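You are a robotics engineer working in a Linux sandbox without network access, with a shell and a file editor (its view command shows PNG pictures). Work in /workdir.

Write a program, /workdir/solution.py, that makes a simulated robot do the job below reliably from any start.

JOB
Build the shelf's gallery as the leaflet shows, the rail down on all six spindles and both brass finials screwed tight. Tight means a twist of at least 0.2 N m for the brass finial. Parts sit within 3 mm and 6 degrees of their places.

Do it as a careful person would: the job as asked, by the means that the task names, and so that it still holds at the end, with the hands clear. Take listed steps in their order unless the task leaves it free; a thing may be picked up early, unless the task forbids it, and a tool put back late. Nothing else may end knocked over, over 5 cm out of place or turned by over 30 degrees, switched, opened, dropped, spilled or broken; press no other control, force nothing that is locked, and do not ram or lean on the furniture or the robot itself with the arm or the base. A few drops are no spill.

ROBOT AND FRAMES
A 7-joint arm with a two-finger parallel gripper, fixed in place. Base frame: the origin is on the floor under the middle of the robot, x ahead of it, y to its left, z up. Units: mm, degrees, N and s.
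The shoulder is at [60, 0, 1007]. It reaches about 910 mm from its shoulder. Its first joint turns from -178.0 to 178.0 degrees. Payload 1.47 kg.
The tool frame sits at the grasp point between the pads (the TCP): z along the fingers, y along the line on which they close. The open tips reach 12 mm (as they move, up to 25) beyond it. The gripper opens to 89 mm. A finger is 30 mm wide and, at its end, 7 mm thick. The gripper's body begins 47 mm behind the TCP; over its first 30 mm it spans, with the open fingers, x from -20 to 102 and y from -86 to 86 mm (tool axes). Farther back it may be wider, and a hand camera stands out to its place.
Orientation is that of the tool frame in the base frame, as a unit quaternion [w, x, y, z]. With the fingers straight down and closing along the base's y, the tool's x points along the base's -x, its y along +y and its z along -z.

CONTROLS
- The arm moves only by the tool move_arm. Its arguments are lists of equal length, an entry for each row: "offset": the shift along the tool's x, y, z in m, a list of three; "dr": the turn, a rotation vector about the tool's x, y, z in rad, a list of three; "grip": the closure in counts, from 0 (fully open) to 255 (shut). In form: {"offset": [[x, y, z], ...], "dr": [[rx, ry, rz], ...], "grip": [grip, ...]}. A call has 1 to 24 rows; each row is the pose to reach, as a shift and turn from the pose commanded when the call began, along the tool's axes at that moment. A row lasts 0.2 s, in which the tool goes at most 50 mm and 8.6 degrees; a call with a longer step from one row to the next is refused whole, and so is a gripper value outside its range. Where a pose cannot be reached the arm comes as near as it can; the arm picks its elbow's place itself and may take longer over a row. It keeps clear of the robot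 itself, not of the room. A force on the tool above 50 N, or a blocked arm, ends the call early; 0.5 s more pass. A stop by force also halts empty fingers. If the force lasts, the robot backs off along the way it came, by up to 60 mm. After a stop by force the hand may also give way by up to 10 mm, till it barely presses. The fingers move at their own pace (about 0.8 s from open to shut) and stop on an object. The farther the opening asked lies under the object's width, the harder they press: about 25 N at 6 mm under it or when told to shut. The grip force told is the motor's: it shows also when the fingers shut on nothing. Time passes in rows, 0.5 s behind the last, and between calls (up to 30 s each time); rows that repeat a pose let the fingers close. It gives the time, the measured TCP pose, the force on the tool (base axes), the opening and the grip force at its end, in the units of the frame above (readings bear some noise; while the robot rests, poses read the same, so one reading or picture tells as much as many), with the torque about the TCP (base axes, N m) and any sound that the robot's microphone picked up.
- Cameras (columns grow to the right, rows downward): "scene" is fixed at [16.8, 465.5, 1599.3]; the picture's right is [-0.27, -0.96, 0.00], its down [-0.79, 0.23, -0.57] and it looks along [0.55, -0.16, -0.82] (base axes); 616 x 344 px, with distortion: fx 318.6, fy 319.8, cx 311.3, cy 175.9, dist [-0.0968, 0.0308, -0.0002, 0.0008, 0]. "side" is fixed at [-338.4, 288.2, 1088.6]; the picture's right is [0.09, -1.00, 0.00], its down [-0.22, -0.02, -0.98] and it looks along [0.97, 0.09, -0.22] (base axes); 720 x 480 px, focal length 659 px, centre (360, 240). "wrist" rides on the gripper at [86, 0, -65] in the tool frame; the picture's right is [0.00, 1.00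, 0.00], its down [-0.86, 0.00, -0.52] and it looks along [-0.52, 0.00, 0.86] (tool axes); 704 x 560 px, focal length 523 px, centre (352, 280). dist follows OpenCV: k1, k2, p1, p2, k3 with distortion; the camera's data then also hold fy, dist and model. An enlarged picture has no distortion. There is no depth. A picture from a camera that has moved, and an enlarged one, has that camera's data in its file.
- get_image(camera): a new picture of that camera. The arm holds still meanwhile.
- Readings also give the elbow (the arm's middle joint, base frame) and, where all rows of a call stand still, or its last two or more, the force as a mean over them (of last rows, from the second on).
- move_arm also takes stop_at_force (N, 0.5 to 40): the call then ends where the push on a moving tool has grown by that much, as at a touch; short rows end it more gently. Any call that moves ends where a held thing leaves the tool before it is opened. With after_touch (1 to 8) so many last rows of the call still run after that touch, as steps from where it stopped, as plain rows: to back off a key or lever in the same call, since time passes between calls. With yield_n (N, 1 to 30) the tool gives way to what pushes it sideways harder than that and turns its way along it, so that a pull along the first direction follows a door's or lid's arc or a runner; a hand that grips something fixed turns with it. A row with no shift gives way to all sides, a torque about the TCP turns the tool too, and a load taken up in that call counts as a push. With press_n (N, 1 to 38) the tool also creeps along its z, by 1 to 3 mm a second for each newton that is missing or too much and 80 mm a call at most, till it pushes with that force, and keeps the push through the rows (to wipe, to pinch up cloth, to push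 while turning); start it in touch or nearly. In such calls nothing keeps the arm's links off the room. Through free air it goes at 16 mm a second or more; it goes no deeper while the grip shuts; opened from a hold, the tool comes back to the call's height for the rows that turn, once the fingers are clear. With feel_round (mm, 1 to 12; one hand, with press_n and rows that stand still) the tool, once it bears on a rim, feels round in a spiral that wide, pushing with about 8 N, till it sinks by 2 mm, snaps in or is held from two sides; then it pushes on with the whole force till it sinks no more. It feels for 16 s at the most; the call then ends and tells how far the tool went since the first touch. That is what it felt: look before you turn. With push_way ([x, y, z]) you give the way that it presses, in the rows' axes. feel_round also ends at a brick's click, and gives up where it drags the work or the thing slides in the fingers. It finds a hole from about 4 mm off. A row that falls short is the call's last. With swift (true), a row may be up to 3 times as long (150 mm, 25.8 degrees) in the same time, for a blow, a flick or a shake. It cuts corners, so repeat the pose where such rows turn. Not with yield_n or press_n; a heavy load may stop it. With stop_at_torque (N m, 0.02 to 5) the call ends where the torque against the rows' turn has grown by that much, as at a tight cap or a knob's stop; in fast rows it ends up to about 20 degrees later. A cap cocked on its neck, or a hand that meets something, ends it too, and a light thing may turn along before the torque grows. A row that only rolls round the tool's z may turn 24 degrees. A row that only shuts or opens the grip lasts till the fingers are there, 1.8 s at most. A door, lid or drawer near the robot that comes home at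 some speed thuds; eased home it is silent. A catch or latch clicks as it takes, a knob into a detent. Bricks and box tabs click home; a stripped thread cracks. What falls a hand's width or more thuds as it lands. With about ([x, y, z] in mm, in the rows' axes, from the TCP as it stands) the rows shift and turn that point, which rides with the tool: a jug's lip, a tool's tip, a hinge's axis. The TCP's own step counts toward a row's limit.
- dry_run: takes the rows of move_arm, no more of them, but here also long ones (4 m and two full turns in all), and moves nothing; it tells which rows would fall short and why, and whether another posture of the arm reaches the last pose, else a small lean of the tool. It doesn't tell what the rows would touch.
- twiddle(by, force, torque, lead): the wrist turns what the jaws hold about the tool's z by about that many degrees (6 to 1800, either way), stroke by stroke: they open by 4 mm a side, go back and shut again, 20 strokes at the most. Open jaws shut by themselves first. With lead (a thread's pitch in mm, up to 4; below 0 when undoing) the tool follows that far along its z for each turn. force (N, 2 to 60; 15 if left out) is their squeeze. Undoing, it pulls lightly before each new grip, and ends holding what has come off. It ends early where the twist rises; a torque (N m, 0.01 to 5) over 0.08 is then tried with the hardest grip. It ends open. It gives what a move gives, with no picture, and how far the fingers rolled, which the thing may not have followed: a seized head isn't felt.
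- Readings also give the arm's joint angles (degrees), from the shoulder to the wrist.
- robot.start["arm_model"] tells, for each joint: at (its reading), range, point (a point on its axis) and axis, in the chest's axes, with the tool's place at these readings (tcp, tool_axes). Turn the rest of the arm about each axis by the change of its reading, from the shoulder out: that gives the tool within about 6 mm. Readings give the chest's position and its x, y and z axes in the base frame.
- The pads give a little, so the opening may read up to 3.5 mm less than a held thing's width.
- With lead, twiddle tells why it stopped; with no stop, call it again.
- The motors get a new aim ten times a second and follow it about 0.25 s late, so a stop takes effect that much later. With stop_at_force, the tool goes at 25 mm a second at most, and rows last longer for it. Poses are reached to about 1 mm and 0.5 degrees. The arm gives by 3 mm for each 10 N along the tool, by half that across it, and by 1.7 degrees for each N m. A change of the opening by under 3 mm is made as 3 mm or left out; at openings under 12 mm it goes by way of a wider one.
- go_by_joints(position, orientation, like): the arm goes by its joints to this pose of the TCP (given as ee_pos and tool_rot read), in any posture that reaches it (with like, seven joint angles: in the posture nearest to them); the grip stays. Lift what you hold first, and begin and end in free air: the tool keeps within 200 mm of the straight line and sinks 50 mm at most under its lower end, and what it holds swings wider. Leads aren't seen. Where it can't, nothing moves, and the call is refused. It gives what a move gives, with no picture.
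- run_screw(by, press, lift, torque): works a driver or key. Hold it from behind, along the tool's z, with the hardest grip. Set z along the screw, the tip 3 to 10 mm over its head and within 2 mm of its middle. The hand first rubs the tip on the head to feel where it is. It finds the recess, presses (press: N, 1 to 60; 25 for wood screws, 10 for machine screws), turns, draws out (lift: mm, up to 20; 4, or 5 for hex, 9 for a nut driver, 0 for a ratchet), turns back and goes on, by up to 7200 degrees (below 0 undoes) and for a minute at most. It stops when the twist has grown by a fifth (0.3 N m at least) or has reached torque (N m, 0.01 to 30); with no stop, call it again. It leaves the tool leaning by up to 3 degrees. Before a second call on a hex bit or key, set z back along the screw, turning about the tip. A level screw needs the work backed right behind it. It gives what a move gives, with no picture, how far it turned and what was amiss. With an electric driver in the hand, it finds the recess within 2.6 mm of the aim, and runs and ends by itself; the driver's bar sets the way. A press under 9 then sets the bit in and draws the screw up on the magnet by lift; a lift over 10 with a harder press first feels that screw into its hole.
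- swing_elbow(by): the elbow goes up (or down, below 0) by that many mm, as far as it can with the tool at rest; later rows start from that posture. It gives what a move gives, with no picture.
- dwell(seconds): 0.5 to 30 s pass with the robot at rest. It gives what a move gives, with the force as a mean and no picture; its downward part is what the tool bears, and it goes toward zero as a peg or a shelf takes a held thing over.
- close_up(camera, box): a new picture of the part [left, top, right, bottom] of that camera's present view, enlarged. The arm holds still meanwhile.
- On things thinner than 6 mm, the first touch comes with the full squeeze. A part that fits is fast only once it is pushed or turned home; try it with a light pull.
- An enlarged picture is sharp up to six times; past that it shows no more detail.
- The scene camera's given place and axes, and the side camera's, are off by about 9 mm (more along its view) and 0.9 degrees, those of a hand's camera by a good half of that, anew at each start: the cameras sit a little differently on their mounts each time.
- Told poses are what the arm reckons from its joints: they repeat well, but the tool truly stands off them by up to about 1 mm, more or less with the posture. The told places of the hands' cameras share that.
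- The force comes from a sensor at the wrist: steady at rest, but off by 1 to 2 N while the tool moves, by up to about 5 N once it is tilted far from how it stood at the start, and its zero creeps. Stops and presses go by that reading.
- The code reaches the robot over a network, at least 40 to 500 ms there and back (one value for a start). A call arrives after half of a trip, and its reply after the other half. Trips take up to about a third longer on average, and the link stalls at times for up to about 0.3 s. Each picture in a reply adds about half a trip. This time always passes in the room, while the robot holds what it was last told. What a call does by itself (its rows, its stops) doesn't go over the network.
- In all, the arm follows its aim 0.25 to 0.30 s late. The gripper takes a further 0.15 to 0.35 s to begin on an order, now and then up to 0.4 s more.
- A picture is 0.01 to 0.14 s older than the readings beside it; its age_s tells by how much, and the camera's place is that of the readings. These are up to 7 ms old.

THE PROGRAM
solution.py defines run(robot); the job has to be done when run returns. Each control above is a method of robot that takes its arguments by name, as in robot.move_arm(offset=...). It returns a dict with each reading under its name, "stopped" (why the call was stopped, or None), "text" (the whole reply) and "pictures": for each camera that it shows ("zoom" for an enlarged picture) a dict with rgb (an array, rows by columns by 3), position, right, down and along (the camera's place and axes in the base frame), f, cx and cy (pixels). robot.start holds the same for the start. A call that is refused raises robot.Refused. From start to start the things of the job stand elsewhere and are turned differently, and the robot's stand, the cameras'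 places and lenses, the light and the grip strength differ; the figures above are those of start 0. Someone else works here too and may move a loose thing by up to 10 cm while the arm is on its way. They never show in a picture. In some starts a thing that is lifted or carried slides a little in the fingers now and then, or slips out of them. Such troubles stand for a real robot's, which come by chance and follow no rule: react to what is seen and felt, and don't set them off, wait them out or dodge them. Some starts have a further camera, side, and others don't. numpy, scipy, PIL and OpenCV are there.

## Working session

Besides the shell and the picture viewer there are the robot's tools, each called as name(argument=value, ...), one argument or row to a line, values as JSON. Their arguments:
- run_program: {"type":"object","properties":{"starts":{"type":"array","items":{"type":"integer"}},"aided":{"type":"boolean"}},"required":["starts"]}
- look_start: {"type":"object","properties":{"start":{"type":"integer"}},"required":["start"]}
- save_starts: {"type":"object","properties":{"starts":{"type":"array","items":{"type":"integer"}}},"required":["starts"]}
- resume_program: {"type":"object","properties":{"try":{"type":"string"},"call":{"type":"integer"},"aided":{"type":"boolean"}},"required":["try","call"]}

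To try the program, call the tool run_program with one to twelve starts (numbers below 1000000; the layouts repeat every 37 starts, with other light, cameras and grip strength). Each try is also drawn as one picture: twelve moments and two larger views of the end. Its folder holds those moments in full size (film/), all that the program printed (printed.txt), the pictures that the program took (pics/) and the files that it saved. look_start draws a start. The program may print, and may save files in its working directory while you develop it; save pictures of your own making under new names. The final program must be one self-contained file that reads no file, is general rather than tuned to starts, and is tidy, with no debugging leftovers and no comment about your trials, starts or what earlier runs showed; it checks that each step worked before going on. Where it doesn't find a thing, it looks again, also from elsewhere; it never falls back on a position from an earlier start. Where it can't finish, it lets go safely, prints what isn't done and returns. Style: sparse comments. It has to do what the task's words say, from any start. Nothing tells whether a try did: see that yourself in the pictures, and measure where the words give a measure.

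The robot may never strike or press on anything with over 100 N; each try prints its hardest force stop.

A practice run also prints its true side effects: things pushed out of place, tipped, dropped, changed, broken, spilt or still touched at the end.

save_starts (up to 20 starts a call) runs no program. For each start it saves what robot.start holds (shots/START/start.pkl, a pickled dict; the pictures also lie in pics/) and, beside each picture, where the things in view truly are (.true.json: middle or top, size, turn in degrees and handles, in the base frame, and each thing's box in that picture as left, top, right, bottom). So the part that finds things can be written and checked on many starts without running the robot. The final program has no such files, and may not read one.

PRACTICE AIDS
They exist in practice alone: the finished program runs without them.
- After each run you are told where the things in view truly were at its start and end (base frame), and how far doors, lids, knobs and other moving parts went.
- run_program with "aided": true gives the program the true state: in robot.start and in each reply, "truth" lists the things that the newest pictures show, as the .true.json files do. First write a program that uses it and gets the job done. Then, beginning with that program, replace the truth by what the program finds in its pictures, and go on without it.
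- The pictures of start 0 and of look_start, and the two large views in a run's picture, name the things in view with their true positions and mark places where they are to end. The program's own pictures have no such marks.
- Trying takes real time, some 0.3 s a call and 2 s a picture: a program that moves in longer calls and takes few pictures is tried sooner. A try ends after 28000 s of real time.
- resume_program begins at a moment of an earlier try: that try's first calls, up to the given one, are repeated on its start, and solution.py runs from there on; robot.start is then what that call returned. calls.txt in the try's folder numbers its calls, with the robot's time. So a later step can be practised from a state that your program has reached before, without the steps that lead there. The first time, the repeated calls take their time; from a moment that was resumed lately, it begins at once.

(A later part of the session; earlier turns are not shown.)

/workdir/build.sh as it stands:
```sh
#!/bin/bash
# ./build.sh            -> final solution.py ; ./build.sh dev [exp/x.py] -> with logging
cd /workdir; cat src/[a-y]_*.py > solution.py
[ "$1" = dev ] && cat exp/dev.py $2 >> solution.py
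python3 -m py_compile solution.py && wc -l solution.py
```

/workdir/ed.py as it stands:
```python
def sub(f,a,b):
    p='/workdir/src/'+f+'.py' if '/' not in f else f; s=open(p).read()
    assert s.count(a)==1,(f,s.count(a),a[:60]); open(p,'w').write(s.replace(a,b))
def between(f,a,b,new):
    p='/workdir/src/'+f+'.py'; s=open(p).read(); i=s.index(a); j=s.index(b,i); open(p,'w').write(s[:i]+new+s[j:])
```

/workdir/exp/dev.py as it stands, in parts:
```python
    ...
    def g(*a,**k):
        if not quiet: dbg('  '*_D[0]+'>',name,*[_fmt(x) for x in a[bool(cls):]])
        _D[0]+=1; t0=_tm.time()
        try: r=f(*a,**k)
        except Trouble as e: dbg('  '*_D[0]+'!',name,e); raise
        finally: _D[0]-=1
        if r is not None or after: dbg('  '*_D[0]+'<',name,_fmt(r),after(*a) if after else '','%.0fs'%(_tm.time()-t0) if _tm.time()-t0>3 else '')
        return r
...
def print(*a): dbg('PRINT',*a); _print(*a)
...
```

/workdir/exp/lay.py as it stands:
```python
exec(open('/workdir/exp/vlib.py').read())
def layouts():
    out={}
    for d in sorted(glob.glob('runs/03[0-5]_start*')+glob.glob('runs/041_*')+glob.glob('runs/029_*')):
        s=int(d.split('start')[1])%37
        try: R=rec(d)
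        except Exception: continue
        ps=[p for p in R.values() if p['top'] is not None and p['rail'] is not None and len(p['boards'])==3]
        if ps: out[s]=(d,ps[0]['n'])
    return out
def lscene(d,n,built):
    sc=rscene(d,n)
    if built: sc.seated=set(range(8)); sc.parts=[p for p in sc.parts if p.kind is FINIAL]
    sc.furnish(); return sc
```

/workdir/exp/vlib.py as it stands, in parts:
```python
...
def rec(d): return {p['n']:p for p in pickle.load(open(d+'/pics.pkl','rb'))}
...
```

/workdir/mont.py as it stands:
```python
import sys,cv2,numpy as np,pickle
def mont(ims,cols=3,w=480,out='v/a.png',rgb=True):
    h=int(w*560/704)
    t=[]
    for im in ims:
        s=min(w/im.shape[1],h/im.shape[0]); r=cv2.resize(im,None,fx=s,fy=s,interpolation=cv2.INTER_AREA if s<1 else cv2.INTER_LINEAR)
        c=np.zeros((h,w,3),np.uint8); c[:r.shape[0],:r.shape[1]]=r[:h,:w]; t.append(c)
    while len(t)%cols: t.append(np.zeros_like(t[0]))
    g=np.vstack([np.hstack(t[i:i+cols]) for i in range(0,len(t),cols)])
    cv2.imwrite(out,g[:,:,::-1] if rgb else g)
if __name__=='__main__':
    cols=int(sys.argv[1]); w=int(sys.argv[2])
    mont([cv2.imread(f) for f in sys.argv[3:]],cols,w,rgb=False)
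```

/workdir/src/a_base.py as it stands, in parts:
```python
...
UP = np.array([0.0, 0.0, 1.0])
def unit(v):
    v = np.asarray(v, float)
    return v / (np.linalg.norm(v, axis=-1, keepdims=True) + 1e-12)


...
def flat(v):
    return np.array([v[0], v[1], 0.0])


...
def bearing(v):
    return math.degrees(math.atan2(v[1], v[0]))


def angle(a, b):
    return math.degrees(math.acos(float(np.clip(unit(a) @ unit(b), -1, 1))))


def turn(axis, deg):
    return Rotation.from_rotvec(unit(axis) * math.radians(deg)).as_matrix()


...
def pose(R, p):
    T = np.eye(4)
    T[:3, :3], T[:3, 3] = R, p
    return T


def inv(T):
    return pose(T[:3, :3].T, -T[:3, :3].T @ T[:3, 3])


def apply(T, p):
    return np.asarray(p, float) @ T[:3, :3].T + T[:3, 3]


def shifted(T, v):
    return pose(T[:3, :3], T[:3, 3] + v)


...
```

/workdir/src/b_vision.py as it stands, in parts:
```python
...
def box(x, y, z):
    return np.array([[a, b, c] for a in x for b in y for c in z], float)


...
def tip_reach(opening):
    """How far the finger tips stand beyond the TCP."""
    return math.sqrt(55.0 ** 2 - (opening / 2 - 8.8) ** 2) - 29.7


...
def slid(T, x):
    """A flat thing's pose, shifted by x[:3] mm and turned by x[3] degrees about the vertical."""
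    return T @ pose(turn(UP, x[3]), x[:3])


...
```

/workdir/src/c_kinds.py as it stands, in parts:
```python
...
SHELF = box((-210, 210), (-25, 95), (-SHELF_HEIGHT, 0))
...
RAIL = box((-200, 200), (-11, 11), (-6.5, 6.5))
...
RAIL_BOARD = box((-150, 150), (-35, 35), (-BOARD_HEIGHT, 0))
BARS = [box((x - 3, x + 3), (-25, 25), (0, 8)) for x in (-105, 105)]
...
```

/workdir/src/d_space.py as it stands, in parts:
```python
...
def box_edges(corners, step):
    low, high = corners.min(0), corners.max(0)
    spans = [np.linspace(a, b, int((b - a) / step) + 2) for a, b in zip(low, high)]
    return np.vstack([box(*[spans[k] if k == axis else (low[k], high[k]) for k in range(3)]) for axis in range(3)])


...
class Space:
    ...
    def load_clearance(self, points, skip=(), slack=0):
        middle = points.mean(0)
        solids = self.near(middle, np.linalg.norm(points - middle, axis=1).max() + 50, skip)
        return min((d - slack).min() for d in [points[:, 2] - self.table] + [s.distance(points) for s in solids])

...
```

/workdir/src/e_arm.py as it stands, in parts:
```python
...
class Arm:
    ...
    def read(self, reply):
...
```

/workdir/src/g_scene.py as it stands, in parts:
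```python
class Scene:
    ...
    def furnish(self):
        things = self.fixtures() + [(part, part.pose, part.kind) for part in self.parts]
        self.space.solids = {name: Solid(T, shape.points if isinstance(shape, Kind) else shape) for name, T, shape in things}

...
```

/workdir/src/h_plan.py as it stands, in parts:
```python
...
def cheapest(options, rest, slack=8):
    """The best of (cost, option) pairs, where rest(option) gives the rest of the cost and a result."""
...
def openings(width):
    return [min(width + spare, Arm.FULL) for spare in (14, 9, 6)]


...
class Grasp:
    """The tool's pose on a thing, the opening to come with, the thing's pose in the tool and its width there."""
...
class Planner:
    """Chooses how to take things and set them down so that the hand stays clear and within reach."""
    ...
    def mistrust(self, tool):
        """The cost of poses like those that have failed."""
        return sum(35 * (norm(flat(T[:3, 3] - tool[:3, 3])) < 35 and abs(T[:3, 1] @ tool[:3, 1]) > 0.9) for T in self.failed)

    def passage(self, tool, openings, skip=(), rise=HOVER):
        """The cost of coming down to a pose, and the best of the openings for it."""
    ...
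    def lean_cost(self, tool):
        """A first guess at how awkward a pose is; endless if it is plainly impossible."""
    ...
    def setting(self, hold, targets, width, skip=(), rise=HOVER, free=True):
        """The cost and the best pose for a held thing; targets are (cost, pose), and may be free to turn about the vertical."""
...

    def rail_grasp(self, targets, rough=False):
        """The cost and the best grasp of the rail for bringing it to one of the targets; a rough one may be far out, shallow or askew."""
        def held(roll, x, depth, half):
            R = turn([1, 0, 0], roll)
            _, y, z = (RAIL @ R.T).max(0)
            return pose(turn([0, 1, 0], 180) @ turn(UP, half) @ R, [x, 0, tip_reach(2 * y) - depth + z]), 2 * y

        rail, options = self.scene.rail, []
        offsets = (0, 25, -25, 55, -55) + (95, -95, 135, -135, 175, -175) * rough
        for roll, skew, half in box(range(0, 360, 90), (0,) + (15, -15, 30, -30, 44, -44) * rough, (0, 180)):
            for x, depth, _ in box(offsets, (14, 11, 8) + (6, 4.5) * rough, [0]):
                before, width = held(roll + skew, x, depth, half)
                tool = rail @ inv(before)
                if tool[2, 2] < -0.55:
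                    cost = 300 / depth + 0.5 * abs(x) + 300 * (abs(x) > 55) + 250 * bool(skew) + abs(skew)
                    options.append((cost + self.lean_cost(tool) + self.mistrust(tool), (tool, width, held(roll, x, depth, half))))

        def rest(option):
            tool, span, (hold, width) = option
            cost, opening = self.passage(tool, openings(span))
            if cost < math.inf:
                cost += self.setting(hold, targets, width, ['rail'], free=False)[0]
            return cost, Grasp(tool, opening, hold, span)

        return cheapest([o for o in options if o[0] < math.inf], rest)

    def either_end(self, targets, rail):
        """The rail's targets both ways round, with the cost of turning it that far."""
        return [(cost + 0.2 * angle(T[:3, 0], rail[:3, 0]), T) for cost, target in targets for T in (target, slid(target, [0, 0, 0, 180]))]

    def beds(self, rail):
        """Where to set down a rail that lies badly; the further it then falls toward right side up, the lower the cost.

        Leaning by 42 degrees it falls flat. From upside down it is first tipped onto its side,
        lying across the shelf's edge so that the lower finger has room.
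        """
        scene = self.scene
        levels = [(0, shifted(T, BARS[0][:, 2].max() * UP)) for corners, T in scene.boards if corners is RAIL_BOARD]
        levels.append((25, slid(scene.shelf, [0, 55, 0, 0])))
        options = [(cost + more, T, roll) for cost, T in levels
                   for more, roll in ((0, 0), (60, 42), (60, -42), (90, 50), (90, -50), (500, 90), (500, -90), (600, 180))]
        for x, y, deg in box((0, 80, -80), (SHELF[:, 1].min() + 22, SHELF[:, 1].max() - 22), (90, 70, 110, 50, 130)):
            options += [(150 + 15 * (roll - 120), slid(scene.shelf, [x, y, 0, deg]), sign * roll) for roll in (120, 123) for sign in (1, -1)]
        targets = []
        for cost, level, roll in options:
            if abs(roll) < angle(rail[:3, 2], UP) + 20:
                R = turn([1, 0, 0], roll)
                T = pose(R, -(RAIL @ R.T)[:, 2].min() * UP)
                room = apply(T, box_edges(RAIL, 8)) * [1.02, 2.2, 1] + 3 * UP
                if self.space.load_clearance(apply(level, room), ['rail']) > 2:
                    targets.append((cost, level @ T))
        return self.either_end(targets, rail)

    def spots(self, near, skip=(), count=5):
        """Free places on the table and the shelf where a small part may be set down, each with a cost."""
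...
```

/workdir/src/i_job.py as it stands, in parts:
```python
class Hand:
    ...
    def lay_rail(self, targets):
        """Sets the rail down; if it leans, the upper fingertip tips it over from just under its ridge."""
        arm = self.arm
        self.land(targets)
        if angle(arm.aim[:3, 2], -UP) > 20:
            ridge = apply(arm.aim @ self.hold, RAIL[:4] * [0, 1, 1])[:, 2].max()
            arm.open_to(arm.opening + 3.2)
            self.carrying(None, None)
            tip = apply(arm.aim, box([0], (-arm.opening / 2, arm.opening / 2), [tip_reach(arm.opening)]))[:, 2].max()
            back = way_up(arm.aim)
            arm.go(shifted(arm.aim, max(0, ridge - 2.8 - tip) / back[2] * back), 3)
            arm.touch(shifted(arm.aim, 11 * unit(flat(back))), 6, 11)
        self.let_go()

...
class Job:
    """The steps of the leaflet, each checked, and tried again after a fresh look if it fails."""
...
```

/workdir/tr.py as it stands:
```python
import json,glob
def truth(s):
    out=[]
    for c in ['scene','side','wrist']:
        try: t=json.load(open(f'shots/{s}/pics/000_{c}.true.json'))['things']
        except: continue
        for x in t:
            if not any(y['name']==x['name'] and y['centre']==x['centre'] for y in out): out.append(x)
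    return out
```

```bash
cd /workdir && for s in 49 36 29 86; do echo == $s; grep -n -E "route|rail_grasp|lay_rail|inspect_rail|land|PRINT" runs/041_start$s/log.txt | head -n 14 | cut -c1-170; done; cat exp/vlib.py | head -60
```

```text
== 49
6:  < inspect_rail None T[378.8 150.2 752.3] z[-0.7  -0.72  0.01] 63s
7:  < rail_grasp (inf None)  
8:  < rail_grasp (284.76 G(psi-180 lean0 x-25 z28 open27.000000000103682 w13))  3s
15:  > lay_rail list16
16:      route [55, 290, 290, 51] turn 139
20:    < land -2.70  21s
38:  < inspect_rail None T[539.5 331.8 767.3] z[-0.01 -0.01  1.  ] 28s
39:  < rail_grasp (52.26 G(psi0 lean1 x0 z24 open36.0 w22))  
49:    route [65, 119, 119, 43] turn 16
69:    route [66, 66, 98, 54, 43] turn 31
88:    route [64, 84, 84, 43] turn 23
107:    route [65, 119, 119, 43] turn 23
126:    route [65, 119, 119, 43] turn 36
146:    route [63, 119, 119, 43] turn 29
== 36
6:  < inspect_rail None T[369.9 206.8 746.7] z[ 0.    0.01 -1.  ] 31s
7:  < rail_grasp (inf None)  
8:  < rail_grasp (309.12 G(psi-180 lean0 x55 z24 open36.00000000004084 w22))  19s
15:  > lay_rail list158
16:      route [54, 290, 289, 38] turn 138
20:    < land -0.09  14s
33:  < inspect_rail None T[440.2 380.9 768.4] z[-0.  0. -1.] 24s
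34:  < rail_grasp (inf None)  
35:  < rail_grasp (264.82 G(psi-180 lean0 x55 z18 open36.00000000004084 w22))  5s
42:  > lay_rail list152
43:      route [76, 119, 119, 36] turn 55
47:    < land 0.31  9s
60:  < inspect_rail None T[442.8 380.4 772.6] z[ 0.69 -0.73  0.  ] 32s
61:  < rail_grasp (inf None)  
== 29
6:  < inspect_rail None T[379.  133.4 745.8] z[ 0.  0. -1.] 34s
7:  < rail_grasp (inf None)  
8:  < rail_grasp (349.62 G(psi-180 lean0 x55 z27 open36.00000000004084 w22))  10s
15:  > lay_rail list170
16:      route [54, 85, 84, 41] turn 59
20:    < land 0.12  9s
33:  < inspect_rail None T[436.  299.4 767.7] z[-0. -0. -1.] 26s
34:  < rail_grasp (inf None)  
35:  < rail_grasp (268.40 G(psi-180 lean0 x55 z18 open36.00000000004084 w22))  7s
42:  > lay_rail list172
43:      route [76, 120, 119, 35] turn 50
47:    < land -0.13  8s
60:  < inspect_rail None T[439.8 294.4 767.8] z[-0.  0. -1.] 31s
61:  < rail_grasp (inf None)  
== 86
6:  < inspect_rail None T[378.9 150.6 750.6] z[-0.7  -0.72  0.  ] 35s
7:  < rail_grasp (inf None)  
8:  < rail_grasp (284.91 G(psi-180 lean0 x-25 z28 open27.000000000103682 w13))  5s
15:  > lay_rail list16
16:      route [55, 200, 199, 51] turn 139
21:    < land -0.41  24s
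34:  < inspect_rail None T[542.3 331.6 767.7] z[-0.  0.  1.] 39s
35:  < rail_grasp (41.67 G(psi0 lean0 x0 z21 open36.0 w22))  
45:    route [65, 84, 84, 43] turn 19
65:    route [65, 119, 119, 43] turn 24
85:    route [66, 119, 119, 44] turn 22
112:    route [66, 99, 99, 43] turn 28
131:    route [64, 119, 119, 43] turn 29
151:    route [53, 69, 123, 123] turn 21
import glob,pickle,sys,time
for f in sorted(glob.glob('/workdir/src/[a-y]_*.py')): exec(compile(open(f).read(),f,'exec'))
sys.path.insert(0,'/workdir')
from mont import mont
np.set_printoptions(suppress=True,precision=2,linewidth=170)
def draw(view,T,cont,im=None):
    im=view.rgb.copy() if im is None else im
    for pts,nr,_ in cont:
        for u,n in zip(view.project(apply(T,pts)),nr):
            cv2.line(im,tuple((u*16).astype(int)),tuple(((u+3*n)*16).astype(int)),(255,0,255),1,cv2.LINE_AA,4)
    return im
def mkview(p,lens):
    T=p['told']
    v=View(dict(right=T[:3,0],down=T[:3,1],along=T[:3,2],position=T[:3,3],rgb=cv2.imdecode(p['jpg'],1),f=p['f'],cx=p['centre'][0]+.5,cy=p['centre'][1]+.5),lens,p['opening'])
    v.tag=p['tag']; return v
def load(d,tag=None,lens=None): return [mkview(p,lens or Lens()) for p in pickle.load(open(d+'/pics.pkl','rb')) if tag is None or p['tag'].startswith(tag)]
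def ba_lens(s):
    M,S=pickle.load(open('/workdir/exp/ba.pkl','rb'))[s]; L=Lens(); L.mount=M
    P=apply(S,box(range(-160,161,20),(20,50,80),[0]))
    L.pine=np.median(np.vstack([lookup(v.logs,v.project(P[v.sees(P)])) for v in load(SETS[s],'holes',L)]),0); return L,S
from tr import truth
SETS={s:f'/workdir/runs/010_start{s}' for s in (1,4,16,20,26,35,7,23,36,19)}; SETS.update({s:f'/workdir/runs/009_start{s}' for s in (12,29)})
def true_row(s):
    b=[x for x in truth(s) if 'pine' in x['name']][0]
    S=pose(turn(UP,b['yaw']),b['centre'][:2]+[762]); return S@pose(np.eye(3),[0,-35,0])
def rec(d): return {p['n']:p for p in pickle.load(open(d+'/pics.pkl','rb'))}
def rview(d,n,R=None,final=False):
    R=R or rec(d); p=R[n]; q=R[max(R)] if final else p; L=Lens(); L.mount=q['mount']; L.pine=q['pine']; T=p['told']
    v=View(dict(right=T[:3,0],down=T[:3,1],along=T[:3,2],position=T[:3,3],rgb=cv2.imread(sorted(glob.glob(f'{d}/pics/*_wrist.png'),key=lambda f:int(f.split('/')[-1].split('_')[0]))[-len(R):][sorted(R).index(n)])[:,:,::-1].copy(),f=p['f'],cx=p['centre'][0]+.5,cy=p['centre'][1]+.5),L,p['opening'])
    v.n=n; v.rec=p; return v
KINDS={k.name:k for k in (WHITE,GREEN,POST,FINIAL)}
class FakeRobot:
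    def __init__(s,n): s.start=pickle.load(open(f'/workdir/shots/{n}/start.pkl','rb'))
def rscene(d,n):
    p=rec(d)[n]; arm=Arm(FakeRobot(0),Space(p['table'])); sc=Scene(arm); arm.lens.mount=p['mount']; arm.lens.pine=p['pine']; arm.q=p['q']; arm.aim=arm.pose=p['told']@inv(CAMERA); arm.opening=p['opening']
    sc.shelf,sc.seated,sc.rail,sc.railed,sc.capped,sc.leaflet,sc.top=(p[k] for k in 'shelf seated rail railed capped leaflet top'.split())
    sc.parts=[Part(KINDS[k],T) for k,T in p['parts']]; sc.boards=[(RAIL_BOARD if r else SPINDLE_BOARD,T) for r,T in p['boards']]; sc.furnish(); return sc
def crop(v,P,r=45,im=None,out=360):
    im=v.rgb if im is None else im; c=v.project(P); k=out/(2*r*v.scale(P))
    return cv2.warpAffine(im,np.array([[k,0,out/2-k*c[0]],[0,k,out/2-k*c[1]]]),(out,out),flags=cv2.INTER_CUBIC)
def tile(ims,cols,out='v/a.png'):
    ims=list(ims)
    while len(ims)%cols: ims.append(0*ims[0])
    cv2.imwrite(out,np.vstack([np.hstack(ims[i:i+cols]) for i in range(0,len(ims),cols)])[:,:,::-1])
def grey3(a): return (np.dstack([a]*3)*255).astype(np.uint8)
```

```bash
cd /workdir && cat src/g_scene.py
```

```text
class Scene:
    """Where the things are, kept up to date from wrist pictures, and how far the gallery is built."""

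    def __init__(self, arm):
        self.arm, self.space = arm, arm.space
        self.shelf = self.rail = self.leaflet = self.top = None
        self.parts, self.boards, self.doubts = [], [], []
        self.surveys = 0
        self.seated, self.capped, self.railed = set(), set(), False

    def slot(self, k, height=0):
        return self.shelf @ pose(np.eye(3), SLOTS[k] + height * UP)

    def place_of(self, k):
        """Where the middle of the spindle or post of a slot belongs."""
        return self.slot(k, -ROW[k].foot)

    def rail_place(self):
        return shifted(self.shelf, (RAIL_LEVEL + RAIL[:, 2].max()) * UP)

    def finial_place(self, k):
        return self.slot(k, RAIL_LEVEL + np.ptp(RAIL[:, 2]) - FINIAL.foot)

    def doubted(self, part):
        return any(norm(flat(part.centre - P)) < 30 for P in self.doubts)

    def lacks(self):
        """Whether something that is still needed has not been found."""
        needed = [ROW[k] for k in range(len(ROW)) if k not in self.seated] + [FINIAL] * (2 - len(self.capped))
        found = [part.kind for part in self.parts if not self.doubted(part)]
        return any(found.count(kind) < needed.count(kind) for kind in needed) or (self.rail is None and not self.railed)

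    def fixtures(self):
        """Name, pose and shape of all but the loose turned parts; a shape is a box's corners or a kind."""
        out = [('shelf', self.shelf, SHELF)] + [(('rod', k), self.slot(k), ROD) for k in (0, 7)]
        out += [(('seated', k), self.place_of(k), ROW[k]) for k in self.seated]
        out += [(('finial', k), self.finial_place(k), FINIAL) for k in self.capped]
        if self.railed or self.rail is not None:
            out.append(('rail', self.rail_place() if self.railed else self.rail, RAIL))
        if self.leaflet is not None:
            out += [('leaflet', self.leaflet, LEAFLET), ('sheet', self.leaflet @ SHEET_LEAN, SHEET)]
        for i, (corners, T) in enumerate(self.boards):
            blocks = BARS if corners is RAIL_BOARD else [HOLDER + p for p in HOLDERS]
            out += [(('board', i, j), T, block) for j, block in enumerate([corners] + blocks)]
        return out

    def furnish(self):
        things = self.fixtures() + [(part, part.pose, part.kind) for part in self.parts]
        self.space.solids = {name: Solid(T, shape.points if isinstance(shape, Kind) else shape) for name, T, shape in things}

    def sweep(self, middle, stations):
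        """Pictures from high up, wherever the arm can go; a station is a radius and a bearing from middle."""
        views = []
        for radius, offset in stations:
            P = flat(self.arm.model.shoulder) + radius * heading(middle + offset) + self.space.table * UP
            if self.top is None or within(self.top, P) > -40:
                with suppress(Trouble):
                    self.arm.travel(self.arm.aimed(P, 450, middle + offset, 35 if radius > 600 else 25))
                views.append(self.arm.look())
        return views

    def overview(self, wide=False):
        stations = [(490, d) for d in (-38, -13, 13, 38)] + [(690, d) for d in (46, 23, 0, -23, -46)]
        if wide:
            stations = ([(530, d) for d in (-65, -45, -25, 0, 25, 45, 65)] + [(730, d) for d in (68, 52, 36, 18, -18, -36, -52, -68)]
                        + [(400, d) for d in (-40, 0, 40)])
        aside = (0, 5, -5, 9, -9)[self.surveys % 5]
        self.surveys += 1
        return self.sweep(bearing(self.shelf[:3, 3] - self.arm.model.shoulder) + aside, stations)

    def begin(self):
        """Finds the shelf, learns the camera's mount and the table's height on it, and finds the rest."""
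        arm, lens = self.arm, self.arm.lens
        camera = arm.robot.start['pictures']['scene']
        eye, ray = np.array(camera['position']), np.array(camera['along'])
        middle = bearing(eye + ray * (self.space.table - eye[2]) / ray[2] - arm.model.shoulder)
        arm.rise(320)
        views = []
        for station in [(radius, d) for radius in (530, 690) for d in (10, -10, 30, -30, 50, -50, 75, -75)]:
            views += self.sweep(middle, [station])
            self.shelf, score = find_row(views, self.space.table + SHELF_HEIGHT, (), False)
            if score > 0.8:
                break
        else:
            raise Trouble('the shelf is nowhere to be seen')
        wide = self.overview()
        self.shelf, _ = find_row(wide, self.shelf[2, 3], (), False)
        strip = apply(self.shelf, box(range(-160, 161, 8), (-14, 14), [0]))
        lens.pine = np.median(np.vstack([lookup(v.logs, v.project(strip))[v.sees(strip)] for v in wide]), 0)
        for view in wide:
            view.adopt(lens)
        self.leaflet = find_leaflet(Plan(wide, self.space.table), self.space.table, self.shelf)
        self.furnish()
        close = []
        out = bearing(self.shelf[:3, 1] * np.sign(self.shelf[:3, 1] @ (self.shelf[:3, 3] - arm.model.shoulder)))
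        for x, swing, tilt in ((0, -90, 0), (-100, 0, 0), (0, 0, 35), (100, 0, 0), (0, 90, 0)):
            arm.travel(arm.aimed(self.shelf[:3, 3] + x * heading(out + 90), 270, out + swing, tilt))
            close.append(arm.look())
        mount, row, error = calibrate(close, self.shelf)
        if error > 1.2:
            raise Trouble('the pictures of the shelf do not agree')
        lens.mount = mount
        self.space.table = row[2, 3] - SHELF_HEIGHT
        for view in wide + close:
            view.adopt(lens)
        self.shelf = max((slid(row, [0, 0, 0, deg]) for deg in (0, 180)), key=lambda T: fit_block(close, T, SHELF, 'pine', (2, 1))[1])
        self.top = find_table(Plan(wide, self.space.table), self.space.table)
        self.take_stock(wide)

    def survey(self, wide=False):
        """Looks over the whole table again."""
        views = self.overview(wide)
        if not self.track_shelf(views):
            before = self.shelf
            row, _ = find_row(views, self.space.table + SHELF_HEIGHT, self.seated, self.railed)
            self.shelf, self.space.solids = row if row[:3, 0] @ before[:3, 0] > 0 else slid(row, [0, 0, 0, 180]), {}
            if not self.track_shelf(views):
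                self.shelf = before
                self.furnish()
                raise Trouble('the shelf is not to be found')
        self.audit(views)
        self.take_stock(views)

    def take_stock(self, views):
        table = self.space.table
        plan = Plan(views, table)
        self.leaflet = find_leaflet(plan, table, self.shelf)
        taken = plan.cover(self.shelf, SHELF) | (1 - plan.cover(np.eye(4), np.column_stack([self.top, np.zeros(4)])))
        if self.leaflet is not None:
            taken |= plan.cover(self.leaflet, LEAFLET * [1.3, 2, 1])
        self.rail = None
        if not self.railed:
            rough = max((plan.match(rail_pattern(plan, z), z, range(180)) for z in table + np.array([10, 28, 95])), key=lambda m: m[1])
            rail, share = fit_rail(views, rough[0])
            self.rail = rail if rough[1] > 0.5 and share > 0.5 else None
        self.boards = find_boards(plan, table, taken, 0 * taken if self.rail is None else plan.cover(self.rail, RAIL * [1, 1.3, 1]))
        self.find_loose(views)
        self.boards = [(corners, T if corners is RAIL_BOARD else self.board_way(views, T)) for corners, T in self.boards]
        self.furnish()

    def board_way(self, views, T):
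        """A spindle board's pose, turned so that its holders are where spindles stand or holes show."""
        def signs(T):
            holes = apply(T, HOLDERS)
            standing = sum(any(norm(flat(p.centre - P)) < 8 and p.kind.pegged for p in self.parts) for P in holes)
            dark = [lookup(cv2.dilate(v.spots(v.scale(P)), np.ones((7, 7))), v.project(P)) for v in views for P in holes if v.sees(P)]
            return standing + 3 * np.mean(dark or [0])
        return max((T, slid(T, [0, 0, 0, 180])), key=signs)

    def find_loose(self, views):
        """Renews the loose parts that the pictures cover."""
        known = [(T, shape.rough if isinstance(shape, Kind) else [shape]) for name, T, shape in self.fixtures()
                 if name != 'shelf' and name[0] != 'board']
        found = find_parts(views, known, self.space.table, self.top)

        def same(a, b):
            return norm(a.centre - b.centre) < 18 and a.kind.tint == b.kind.tint

        def covered(part):
            points, itself = apply(part.pose, part.kind.points[::9]), [p for p in self.parts if same(p, part)]
            return sum(v.sees(points).all() and self.space.hidden(v.eye, points, itself).mean() < 0.3 for v in views) >= 2

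        def gone(part):
            if any(norm(part.centre - T[:3, 3]) < 10 for T, _ in known) or any(same(part, new) and covered(new) for new in found):
                return True
            return covered(part) and fit_part(views, part, (2, 1.2), (1, 1, 1, 3, 3), self.space)[1] < 0.65

        kept = [old for old in self.parts if not gone(old)]
        self.parts = kept + [new for new in found if not any(same(old, new) for old in kept) and (covered(new) or len(views) > 4)]
        self.furnish()

    def shelf_contour(self, view, T):
        """The shelf's top with its free holes and rods; once the rail is on, what stands under it as well."""
        free = [SLOTS[k] for k in range(1, 7) if k not in self.seated]
        contour = [(*outline(view, T, [SHELF[1::2]], 5), 'pine'), hole_contour(view, T, free, HOLE_RADIUS)]
        for k in {0, 7} - self.capped:
            foot = RAIL_LEVEL + 13 if self.railed else RAIL_LEVEL if k in self.seated else 0
            points, normals = outline(view, T, [p + SLOTS[k] for p in ROD.pieces], 2)
            contour.append((points[points[:, 2] > foot + 1], normals[points[:, 2] > foot + 1], 'brass'))
        contour = visible(view, T, contour, self.space, ['shelf', ('rod', 0), ('rod', 7)])
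        for k, kind in enumerate(ROW if self.railed else ()):
            part = (*outline(view, T, [p + SLOTS[k] - kind.foot * UP for p in kind.rough], 4), kind.tint)
            contour += visible(view, T, [part], self.space, ['shelf', ('rod', k), ('seated', k)])
        return contour

    def track_shelf(self, views):
        """Refines the shelf's pose; False if it isn't near where it was."""
        start = pose(self.shelf[:3, :3], [*self.shelf[:2, 3], self.space.table + SHELF_HEIGHT])
        best, most = None, 0.3
        for along in (0, 5, -5):
            T, share = fit(lambda x: slid(start, x + [along, 0, 0, 0]), (3, 3, 0.5, 0.7), views, self.shelf_contour, (4, 2, 1, 0.7))
            if share > most:
                best, most = T, share + 0.04
        if best is not None:
            self.shelf = best
            self.furnish()
        return best is not None

    def standing(self, views, kind, place, skip):
        """How high over a place a part of that kind stands upright, or None."""
        part, share = fit_part(views, Part(kind, place), (4, 2, 1, 0.6), (1.5, 1.5, 4, 4, 4), self.space, skip)
        core = apply(part.pose, kind.points[np.abs(kind.points[:, 2]) < kind.head][::5] * 0.6)
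        colours = [lookup(v.colour(kind.tint), v.project(core))[v.sees(core) & ~self.space.hidden(v.eye, core, skip)] for v in views]
        off = part.centre - place[:3, 3]
        if share > 0.4 and norm(off[:2]) < 5 and angle(part.axis, UP) < 6 and np.mean(np.concatenate(colours + [[0]])) > 0.4:
            return off[2]

    def is_seated(self, views, k):
        height = self.standing(views, ROW[k], self.place_of(k), [('seated', k), ('rod', k)])
        return height is not None and abs(height) < 4.5

    def finial_height(self, views, k):
        """How far the finial on a rod stands above the rail, or None."""
        height = self.standing(views, FINIAL, shifted(self.finial_place(k), 2 * UP), [('finial', k), ('rod', k), 'rail'])
        return None if height is None else height + 2

    def audit(self, views):
        """Takes from the pictures how far the gallery is built."""
        covered = bool(self.capped)
        if len(self.seated) == len(ROW) and not covered:
            rail, share = fit(lambda x: nudged(self.rail_place(), x), (2, 1, 5, 3, 1.5, 0.3), views,
                              lambda view, T: visible(view, T, rail_contour(view, T)[:2]), (6, 3, 1.5, 0.7))
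            covered = share > 0.5
            self.railed = covered and (apply(rail, RAIL) - apply(self.rail_place(), RAIL))[:, 2].max() < 3
        if not covered:
            self.railed = False
            self.seated = {k for k in range(len(ROW)) if self.is_seated(views, k)}
        self.furnish()
        if self.railed:
            self.capped = {k for k in (0, 7) if self.finial_height(views, k) is not None}
            self.furnish()

    def check_gallery(self):
        """Audits the gallery from close by, and returns the pictures."""
        views = []
        for x in sorted((-115, 115), key=lambda x: norm(apply(self.shelf, [x, 0, 0]) - self.arm.pose[:3, 3])):
            for side in (1, -1) if not views else (-1, 1):
                points = apply(self.shelf, box(x + np.linspace(-75, 75, 4), [0], [45]))
                self.arm.travel(self.arm.viewpoint(points, 280, list(self.space.solids), side=UP + side * self.shelf[:3, 1]))
                views.append(self.arm.look())
        if not self.track_shelf(views):
            raise Trouble('the shelf is not where it was')
        self.audit(views)
        return views

    def close_views(self, points, distance, skip, count=2):
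        views = []
        for _ in range(count):
            self.arm.travel(self.arm.viewpoint(points, distance, skip, [v.eye for v in views]))
            views.append(self.arm.look())
        return views

    def inspect(self, part):
        """The part as it shows from close by, with what stands round it."""
        views = self.close_views(apply(part.pose, part.kind.points[::15]), 220, [part])
        self.find_loose(views)
        near = [p for p in self.parts if p.kind is part.kind and norm(p.centre - part.centre) < 45]
        if not near:
            self.doubts.append(part.centre)
            raise Trouble('the %s is not where it was' % part.kind.name)
        part = min(near, key=lambda p: norm(p.centre - part.centre))
        part.pose = fit_part(views, part, (1.5, 0.8, 0.5), space=self.space)[0].pose
        if angle(part.axis, UP) < 6:
            part.pose = pose(np.eye(3), part.centre)
        self.furnish()
        return part

    def inspect_rail(self):
        """Measures the rail from above and from both sides, and turns its z away from its blind holes."""
        if self.rail is None:
            raise Trouble('the rail is nowhere to be seen')
        views = []
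        near = min((-130, 130), key=lambda x: norm(apply(self.rail, [x, 0, 0]) - self.arm.pose[:3, 3]))
        for x, side in ((near, 0.6), (near, -0.9), (0, 0), (-near, -0.6), (-near, 0.9)):
            points = apply(self.rail, box(x + np.linspace(-60, 60, 7), [0], [0]))
            self.arm.travel(self.arm.viewpoint(points, 260, ['rail'], side=UP + side * np.cross(UP, self.rail[:3, 0])))
            views.append(self.arm.look())
        rail, share = fit_rail(views, self.rail, self.space)
        if share < 0.6 or norm(rail[:3, 3] - self.rail[:3, 3]) > 15:
            raise Trouble('the rail is not where it was')
        darkness = {1: [], -1: []}
        for view in views:
            spots = cv2.dilate(view.spots(view.scale(rail[:3, 3])), np.ones((5, 5)))
            for side in darkness:
                for P in apply(rail, SLOTS[1:-1] + [0, 0, side * 6.5]):
                    if angle(view.eye - P, side * rail[:3, 2]) < 65 and view.sees(P, 8) and not self.space.hidden(view.eye, P[None], ['rail'])[0]:
                        darkness[side].append(lookup(spots, view.project(P)))
        side = max(darkness, key=lambda s: len(darkness[s]))
        if len(darkness[side]) < 3:
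            raise Trouble('the faces of the rail do not show')
        holed = np.median(darkness[side]) > 0.12
        self.rail = nudged(rail, [0, 0, 0, 180]) if holed == (side > 0) else rail
        self.furnish()
```

```bash
cd /workdir && cat > /tmp/l.py <<'E'
exec(open('/workdir/exp/lay.py').read())
for s,(d,n) in sorted(layouts().items()):
    p=rec(d)[n]; print(s,d[5:],[int(r) for r,T in p['boards']],np.round(p['rail'][:3,3]),np.round(p['rail'][:3,2],1))
for s in (36,29,49):
    d='runs/041_start%d'%s; R=rec(d); p=[p for p in R.values() if p['top'] is not None and p['rail'] is not None][0]
    print(s,[(int(r),np.round(T[:3,3])) for r,T in p['boards']],p['rail'][:3,3])
E
python3 /tmp/l.py; ls runs/041_start36 runs/041_start36/film; python3 - <<'E'
import cv2,glob,numpy as np
ims=[cv2.imread(sorted(glob.glob(f'/workdir/runs/041_start{s}/pics/*scene.png'))[0]) for s in (36,29,49,54)]
cv2.imwrite('/workdir/v/a.png',np.vstack([np.hstack(ims[:2]),np.hstack(ims[2:])]))
E
```

```text
0 035_start148 [0, 0, 1] [507. 295. 747.] [-0. -0.  1.]
2 029_start39 [0, 0, 1] [285. 346. 762.] [0. 0. 1.]
3 033_start151 [0, 0, 1] [359. 135. 763.] [-0. -0.  1.]
4 035_start152 [0, 0, 1] [485. 256. 750.] [0.4 0.3 0.9]
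5 035_start42 [0, 0, 1] [326. 253. 761.] [ 0. -0.  1.]
6 029_start43 [0, 0, 1] [394. 137. 760.] [ 0.  -0.1  1. ]
8 029_start45 [0, 0, 1] [383. 320. 762.] [0. 0. 1.]
9 029_start46 [0, 0, 1] [340. 144. 762.] [-0. -0.  1.]
10 029_start47 [0, 0, 1] [170. 352. 748.] [-0.3 -0.3  0.9]
11 035_start48 [0, 0, 1] [251. 362. 763.] [ 0.1 -0.1 -1. ]
12 041_start86 [0, 0, 1] [379. 150. 751.] [-0.7 -0.7  0. ]
13 034_start50 [0, 0, 1] [322. 315. 766.] [-0. -0. -1.]
14 029_start51 [0, 0, 1] [439. 240. 760.] [ 0. -0.  1.]
15 029_start52 [0, 0, 1] [415. 179. 764.] [-0. -0. -1.]
16 041_start53 [0, 0, 1] [284. 312. 763.] [-0. -0.  1.]
17 041_start54 [0, 0, 1] [390. 320. 763.] [-0. -0.  1.]
18 041_start55 [0, 0, 1] [490. 284. 764.] [0. 0. 1.]
19 041_start56 [0, 0, 1] [398. 260. 746.] [0. 0. 1.]
20 041_start57 [0, 0, 1] [354. 341. 760.] [0.  0.1 1. ]
21 041_start58 [0, 0, 1] [437. 157. 762.] [ 0.  0. -1.]
22 034_start22 [0, 0, 1] [324. 285. 762.] [0. 0. 1.]
25 034_start25 [0, 0, 1] [280. 221. 764.] [-0. -0.  1.]
26 034_start26 [0, 0, 1] [345. 209. 761.] [ 0.  -0.1  1. ]
27 034_start138 [0, 0, 1] [276. 320. 761.] [ 0.1 -0.1 -1. ]
28 034_start28 [0, 0, 1] [342. 297. 764.] [0. 0. 1.]
29 041_start29 [0, 0, 1] [379. 134. 745.] [-0. -0. -1.]
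31 035_start31 [0, 0, 1] [369. 310. 751.] [ 0.5  0.3 -0.8]
32 035_start32 [0, 0, 1] [414.  55. 761.] [ 0.  -0.1  1. ]
33 035_start107 [0, 0, 1] [388. 175. 763.] [ 0.  0. -1.]
34 041_start145 [0, 0, 1] [412. 254. 760.] [0.  0.1 1. ]
35 035_start35 [0, 0, 1] [399. 203. 763.] [ 0.  0. -1.]
36 041_start73 [0, 0, 1] [369. 209. 751.] [-0.  0. -1.]
36 [(0, array([679., 155., 748.])), (0, array([227., 607., 747.])), (1, array([368., 296., 748.]))] [369.95 207.01 747.17]
29 [(0, array([679.,  85., 746.])), (0, array([288., 575., 747.])), (1, array([359., 234., 747.]))] [378.98 133.55 744.66]
49 [(0, array([715.,  47., 749.])), (0, array([261., 501., 749.])), (1, array([443., 170., 752.]))] [377.75 150.68 754.92]
runs/041_start36:
calls.txt
film
film.png
log.txt
pics
pics.pkl
printed.txt
solution.py

runs/041_start36/film:
00_0s.png
01_24s.png
02_89s.png
03_124s.png
04_200s.png
05_279s.png
06_406s.png
07_504s.png
08_690s.png
09_851s.png
10_1217s.png
11_1357s.png
```

View /workdir/v/a.png

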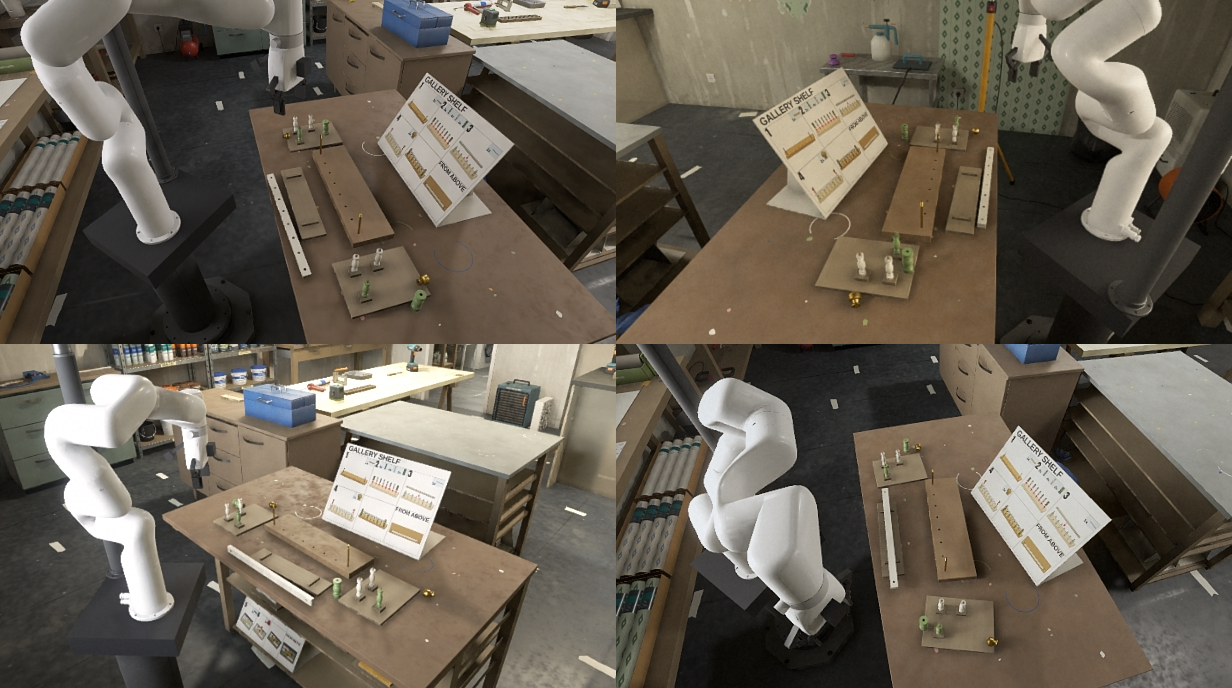

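```bash
cd /workdir && cp -r src /tmp/src_041 && cat ed.py && PYTHONPATH=. python3 - <<'E'
from ed import *
between('h_plan','    def rail_grasp(self','    def either_end(','''    def rail_grasp(self, targets, rough=False):
        """The cost and the best grasp of the rail for bringing it to one of the targets; a rough one may be far out, shallow or askew."""
        options = []
        offsets = (0, 25, -25, 55, -55) + (95, -95, 135, -135, 175, -175) * rough
        grips = np.vstack([box((0, 90, 180, 270), [0], (0, 180)), box((0, 180), (15, -15, 22, -22, 30, -30), (0, 180))])
        for roll, skew, half in grips[rough | (grips[:, 1] == 0)]:
            R = turn([1, 0, 0], roll + skew)
            _, y, z = (RAIL @ R.T).T
            width, top = np.ptp(y), z[np.abs(y) > y.max() - 0.1].max()
            for x, depth, _ in box(offsets, (14, 11, 8) + (6, 4.5, 3.5) * rough, [0]):
                hold = pose(turn([0, 1, 0], 180) @ turn(UP, half) @ R, [x, 0, tip_reach(width) - depth + top])
                tool = self.scene.rail @ inv(hold)
                if tool[2, 2] < -0.55:
                    cost = 300 / depth + 0.5 * abs(x) + 300 * (abs(x) > 55) + 40 * bool(skew)
                    options.append((cost + self.lean_cost(tool) + self.mistrust(tool), (tool, hold, width)))

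        def rest(option):
            tool, hold, width = option
            cost, opening = self.passage(tool, openings(width))
            if cost < math.inf:
                cost += self.setting(hold, targets, width, ['rail'], free=False)[0]
            return cost, Grasp(tool, opening, hold, width)

        return cheapest([o for o in options if o[0] < math.inf], rest)

''')
sub('h_plan','''        for x, y, deg in box((0, 80''','''        for _, T in levels[:-1]:
            options += [(130 + 8 * (roll - 110), slid(T, [0, sign * y, 0, 0]), sign * roll) for roll in (110, 114, 117) for sign in (1, -1) for y in (-8,)]
        for x, y, deg in box((0, 80''')
E
grep -n "def box" -A4 src/b_vision.py; grep -n "def slid" -A4 src/*.py; grep -n "def nudged" -A4 src/*.py;  grep -n "def tip_reach" -A4 src/*.py; grep -n "def fit_held_rail" -A22 src/*.py; cat exp/lay.py >/dev/null
```

```text
def sub(f,a,b):
    p='/workdir/src/'+f+'.py' if '/' not in f else f; s=open(p).read()
    assert s.count(a)==1,(f,s.count(a),a[:60]); open(p,'w').write(s.replace(a,b))
def between(f,a,b,new):
    p='/workdir/src/'+f+'.py'; s=open(p).read(); i=s.index(a); j=s.index(b,i); open(p,'w').write(s[:i]+new+s[j:])
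105:def box(x, y, z):
106-    return np.array([[a, b, c] for a in x for b in y for c in z], float)
107-
108-
109-def ring(r, z, n=48):
src/b_vision.py:228:def slid(T, x):
src/b_vision.py-229-    """A flat thing's pose, shifted by x[:3] mm and turned by x[3] degrees about the vertical."""
src/b_vision.py-230-    return T @ pose(turn(UP, x[3]), x[:3])
src/b_vision.py-231-
src/b_vision.py-232-
src/b_vision.py:223:def nudged(T, x):
src/b_vision.py-224-    """T shifted by x[:3] mm and turned by x[3:] degrees about its own axes."""
src/b_vision.py-225-    return T @ pose(from_rotvec(np.radians(np.append(x[3:], np.zeros(6 - len(x))))), x[:3])
src/b_vision.py-226-
src/b_vision.py-227-
src/b_vision.py:122:def tip_reach(opening):
src/b_vision.py-123-    """How far the finger tips stand beyond the TCP."""
src/b_vision.py-124-    return math.sqrt(55.0 ** 2 - (opening / 2 - 8.8) ** 2) - 29.7
src/b_vision.py-125-
src/b_vision.py-126-
src/f_find.py:202:def fit_held_rail(view, hold):
src/f_find.py-203-    """The rail's pose in the fingers and the share of its edges that show; its ends are out of sight."""
src/f_find.py-204-    def fitted(start):
src/f_find.py-205-        T, share = fit(lambda x: view.tool @ nudged(start, x), (0.01, 0.5, 3, 0.3, 3, 0.5), [view], rail_contour, (3, 1.5, 0.8, 0.5))
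src/f_find.py-206-        return inv(view.tool) @ T, share
src/f_find.py-207-    starts = [turned(shifted(hold, z * UP), turn([0, 1, 0], deg), hold[:3, 3]) for z in (0, 5) for deg in (0, 6, -6, 14, -14)]
src/f_find.py-208-    return max(map(fitted, starts), key=lambda r: r[1] - 0.002 * sum(gap(r[0], hold)))
src/f_find.py-209-
src/f_find.py-210-
src/f_find.py-211-def find_table(plan, table):
src/f_find.py-212-    """The outline of as much of the table's top as the pictures show: the rectangle with the clearest border."""
src/f_find.py-213-    brown = cv2.blur(plan.layer(lambda view: view.colour('brown'), table), (7, 7))
src/f_find.py-214-    kernel, options = np.ones((11, 11), np.uint8), []
src/f_find.py-215-    for level in (0.15, 0.25, 0.35, 0.45, 0.6, 0.75):
src/f_find.py-216-        mask = cv2.morphologyEx((brown > level).astype(np.uint8), cv2.MORPH_OPEN, kernel)
src/f_find.py-217-        _, labels, stats, _ = cv2.connectedComponentsWithStats(mask)
src/f_find.py-218-        large = (stats[:, 4] * plan.CELL ** 2 > 20000)[labels] & (mask > 0)
src/f_find.py-219-        if large.any():
src/f_find.py-220-            corners = cv2.boxPoints(cv2.minAreaRect(plan.grid[large][:, :2].astype(np.float32)))
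src/f_find.py-221-            inside = plan.cover(np.eye(4), np.column_stack([corners, np.zeros(4)]))
src/f_find.py-222-            border = 2.0 * inside - cv2.erode(inside, kernel) - cv2.dilate(inside, kernel)
src/f_find.py-223-            options.append((np.sum(border * brown), corners))
src/f_find.py-224-    if not options:
```

```bash
cd /workdir && PYTHONPATH=. python3 - <<'E'
from ed import *
between('h_plan','    def beds(self','    def spots(','''    def beds(self, rail):
        """Where to set down a rail that lies badly: best so far over that it falls a quarter turn toward right side up."""
        scene = self.scene
        bars = [shifted(T, BARS[0][:, 2].max() * UP) for corners, T in scene.boards if corners is RAIL_BOARD]
        options = []
        for sign in (1, -1):
            for cost, T in [(0, T) for T in bars] + [(25, slid(scene.shelf, [0, 55, 0, 0]))]:
                options += [(cost + more, T, sign * roll) for more, roll in ((0, 0), (60, 42), (90, 50), (500, 90), (600, 180))]
            # From upside down, the lower finger needs room: between the bars, or beyond the shelf's edge.
            options += [(10 * (roll - 100), slid(T, [0, -8 * sign, 0, 0]), sign * roll) for T in bars for roll in (110, 114, 117)]
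            for x, y, deg in box((0, 80, -80), (SHELF[:, 1].min() + 22, SHELF[:, 1].max() - 22), (90, 70, 110, 50, 130)):
                options += [(15 * (roll - 100), slid(scene.shelf, [x, y, 0, deg]), sign * roll) for roll in (120, 123)]
        targets = []
        for cost, level, roll in options:
            if abs(roll) <= 90 * math.ceil((angle(rail[:3, 2], UP) - 20) / 90):
                R = turn([1, 0, 0], roll)
                T = pose(R, -(RAIL @ R.T)[:, 2].min() * UP)
                room = apply(T, box_edges(RAIL, 8)) * [1.02, 2.2, 1] + 3 * UP
                if self.space.load_clearance(apply(level, room), ['rail']) > 2:
                    targets.append((cost, level @ T))
        return self.either_end(targets, rail)

''')
E
cat > /tmp/flip.py <<'E'
exec(open('/workdir/exp/lay.py').read())
from multiprocessing import Pool
def desc(sc,pl):
    t=time.time(); beds=pl.beds(sc.rail); c,g=pl.rail_grasp(beds,rough=True)
    if g is None: return 'none %.0fs'%(time.time()-t)
    _,T=pl.setting(g.hold,beds,g.width,['rail'],free=False); tool=T@inv(g.hold)
    return 'c%.0f lean%.0f x%.0f w%.1f o%.0f -> roll%.0f lean%.0f z%.0f turn%.0f %.0fs'%(c,angle(g.tool[:3,2],-UP),g.hold[0,3],g.width,g.opening,angle(T[:3,2],UP),angle(tool[:3,2],-UP),T[2,3]-sc.space.table,angle(T[:3,0],sc.rail[:3,0]),time.time()-t)
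def one(a):
    s,(d,n)=a; out='%2d '%s
    sc=lscene(d,n,True); pl=Planner(sc)
    B=[T for c,T in sc.boards if c is RAIL_BOARD][0]
    sc.rail=shifted(B,14.5*UP)@pose(turn([1,0,0],180),[0,0,0]); sc.furnish(); out+=desc(sc,pl)
    if s in (29,36,12,0,19):
        sc=lscene(d,n,False); pl=Planner(sc); sc.rail=pose(turn(UP,bearing(sc.rail[:3,0]))@turn([1,0,0],180),[*sc.rail[:2,3],sc.space.table+6.5]); sc.furnish(); out+=' || '+desc(sc,pl)
    return out
for r in Pool(2).imap(one,sorted(layouts().items())): print(r,flush=True)
E
timeout 570 python3 /tmp/flip.py
```

```text
 0 c352 lean22 x0 w25.3 o31 -> roll117 lean41 z29 turn0 7s || c461 lean15 x-55 w24.6 o31 -> roll114 lean51 z29 turn1 3s
 2 c627 lean22 x-55 w25.3 o31 -> roll117 lean41 z29 turn180 20s
 3 c679 lean30 x-175 w25.6 o32 -> roll110 lean40 z29 turn0 21s
 4 c377 lean22 x0 w25.3 o31 -> roll117 lean41 z29 turn0 7s
 5 c402 lean22 x-55 w25.3 o31 -> roll117 lean41 z31 turn180 8s
 6 c369 lean22 x0 w25.3 o31 -> roll114 lean44 z31 turn180 8s
 8 c338 lean22 x0 w25.3 o31 -> roll114 lean44 z30 turn0 7s
 9 c511 lean15 x-55 w24.6 o39 -> roll120 lean45 z35 turn129 19s
10 c374 lean22 x0 w25.3 o31 -> roll117 lean41 z28 turn180 8s
11 c338 lean22 x0 w25.3 o34 -> roll110 lean48 z32 turn0 9s
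12 c397 lean22 x-55 w25.3 o34 -> roll110 lean48 z28 turn0 8s || c468 lean0 x-55 w22.0 o28 -> roll120 lean60 z35 turn72 5s
13 c571 lean22 x-55 w25.3 o31 -> roll117 lean41 z30 turn0 21s
14 c377 lean22 x-25 w25.3 o31 -> roll117 lean41 z29 turn0 7s
15 c415 lean22 x-55 w25.3 o31 -> roll114 lean44 z29 turn0 9s
16 c356 lean22 x0 w25.3 o31 -> roll114 lean44 z28 turn180 7s
17 c328 lean22 x0 w25.3 o34 -> roll110 lean48 z30 turn0 6s
18 c424 lean22 x-25 w25.3 o34 -> roll114 lean44 z29 turn0 9s
19 c404 lean22 x-55 w25.3 o31 -> roll117 lean41 z29 turn180 9s || c429 lean15 x0 w24.6 o31 -> roll117 lean48 z29 turn180 3s
20 c346 lean22 x0 w25.3 o31 -> roll114 lean44 z29 turn0 7s
21 c342 lean22 x0 w25.3 o34 -> roll110 lean48 z28 turn180 6s
22 c402 lean22 x-55 w25.3 o31 -> roll117 lean41 z31 turn180 9s
25 c367 lean22 x-25 w25.3 o31 -> roll114 lean44 z30 turn180 9s
26 c353 lean22 x-25 w25.3 o34 -> roll110 lean48 z31 turn180 7s
27 c443 lean0 x-55 w22.0 o36 -> roll120 lean60 z35 turn88 13s
28 c367 lean22 x-25 w25.3 o31 -> roll114 lean44 z31 turn180 8s
29 c634 lean0 x0 w22.0 o36 -> roll180 lean0 z22 turn0 20s || c504 lean0 x55 w22.0 o36 -> roll120 lean60 z35 turn85 6s
31 c369 lean22 x0 w25.3 o31 -> roll114 lean44 z29 turn0 6s
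32 c403 lean22 x-55 w25.3 o31 -> roll117 lean41 z29 turn180 11s
33 c341 lean22 x0 w25.3 o34 -> roll110 lean48 z31 turn180 6s
34 c338 lean22 x0 w25.3 o34 -> roll110 lean48 z31 turn180 6s
35 c388 lean22 x-25 w25.3 o31 -> roll117 lean41 z29 turn180 9s
36 c372 lean22 x0 w25.3 o31 -> roll117 lean41 z35 turn0 9s || c414 lean15 x0 w24.6 o31 -> roll114 lean51 z35 turn3 3s
```

```bash
cd /workdir && PYTHONPATH=. python3 - <<'E'
from ed import *
sub('h_plan',"cost + 0.2 * angle(T[:3, 0], rail[:3, 0])","cost + 0.6 * angle(T[:3, 0], rail[:3, 0])")
sub('i_job',"shifted(arm.aim, 11 * unit(flat(back))), 6, 11)","shifted(arm.aim, 23 * unit(flat(back))), 6, 23)")
E
cat > exp/x.py <<'E'
_und=Job.undone
Job.undone=lambda s: [] if s.rail_ready else _und(s)
E
./build.sh dev exp/x.py
```

```text
2234 solution.py
```

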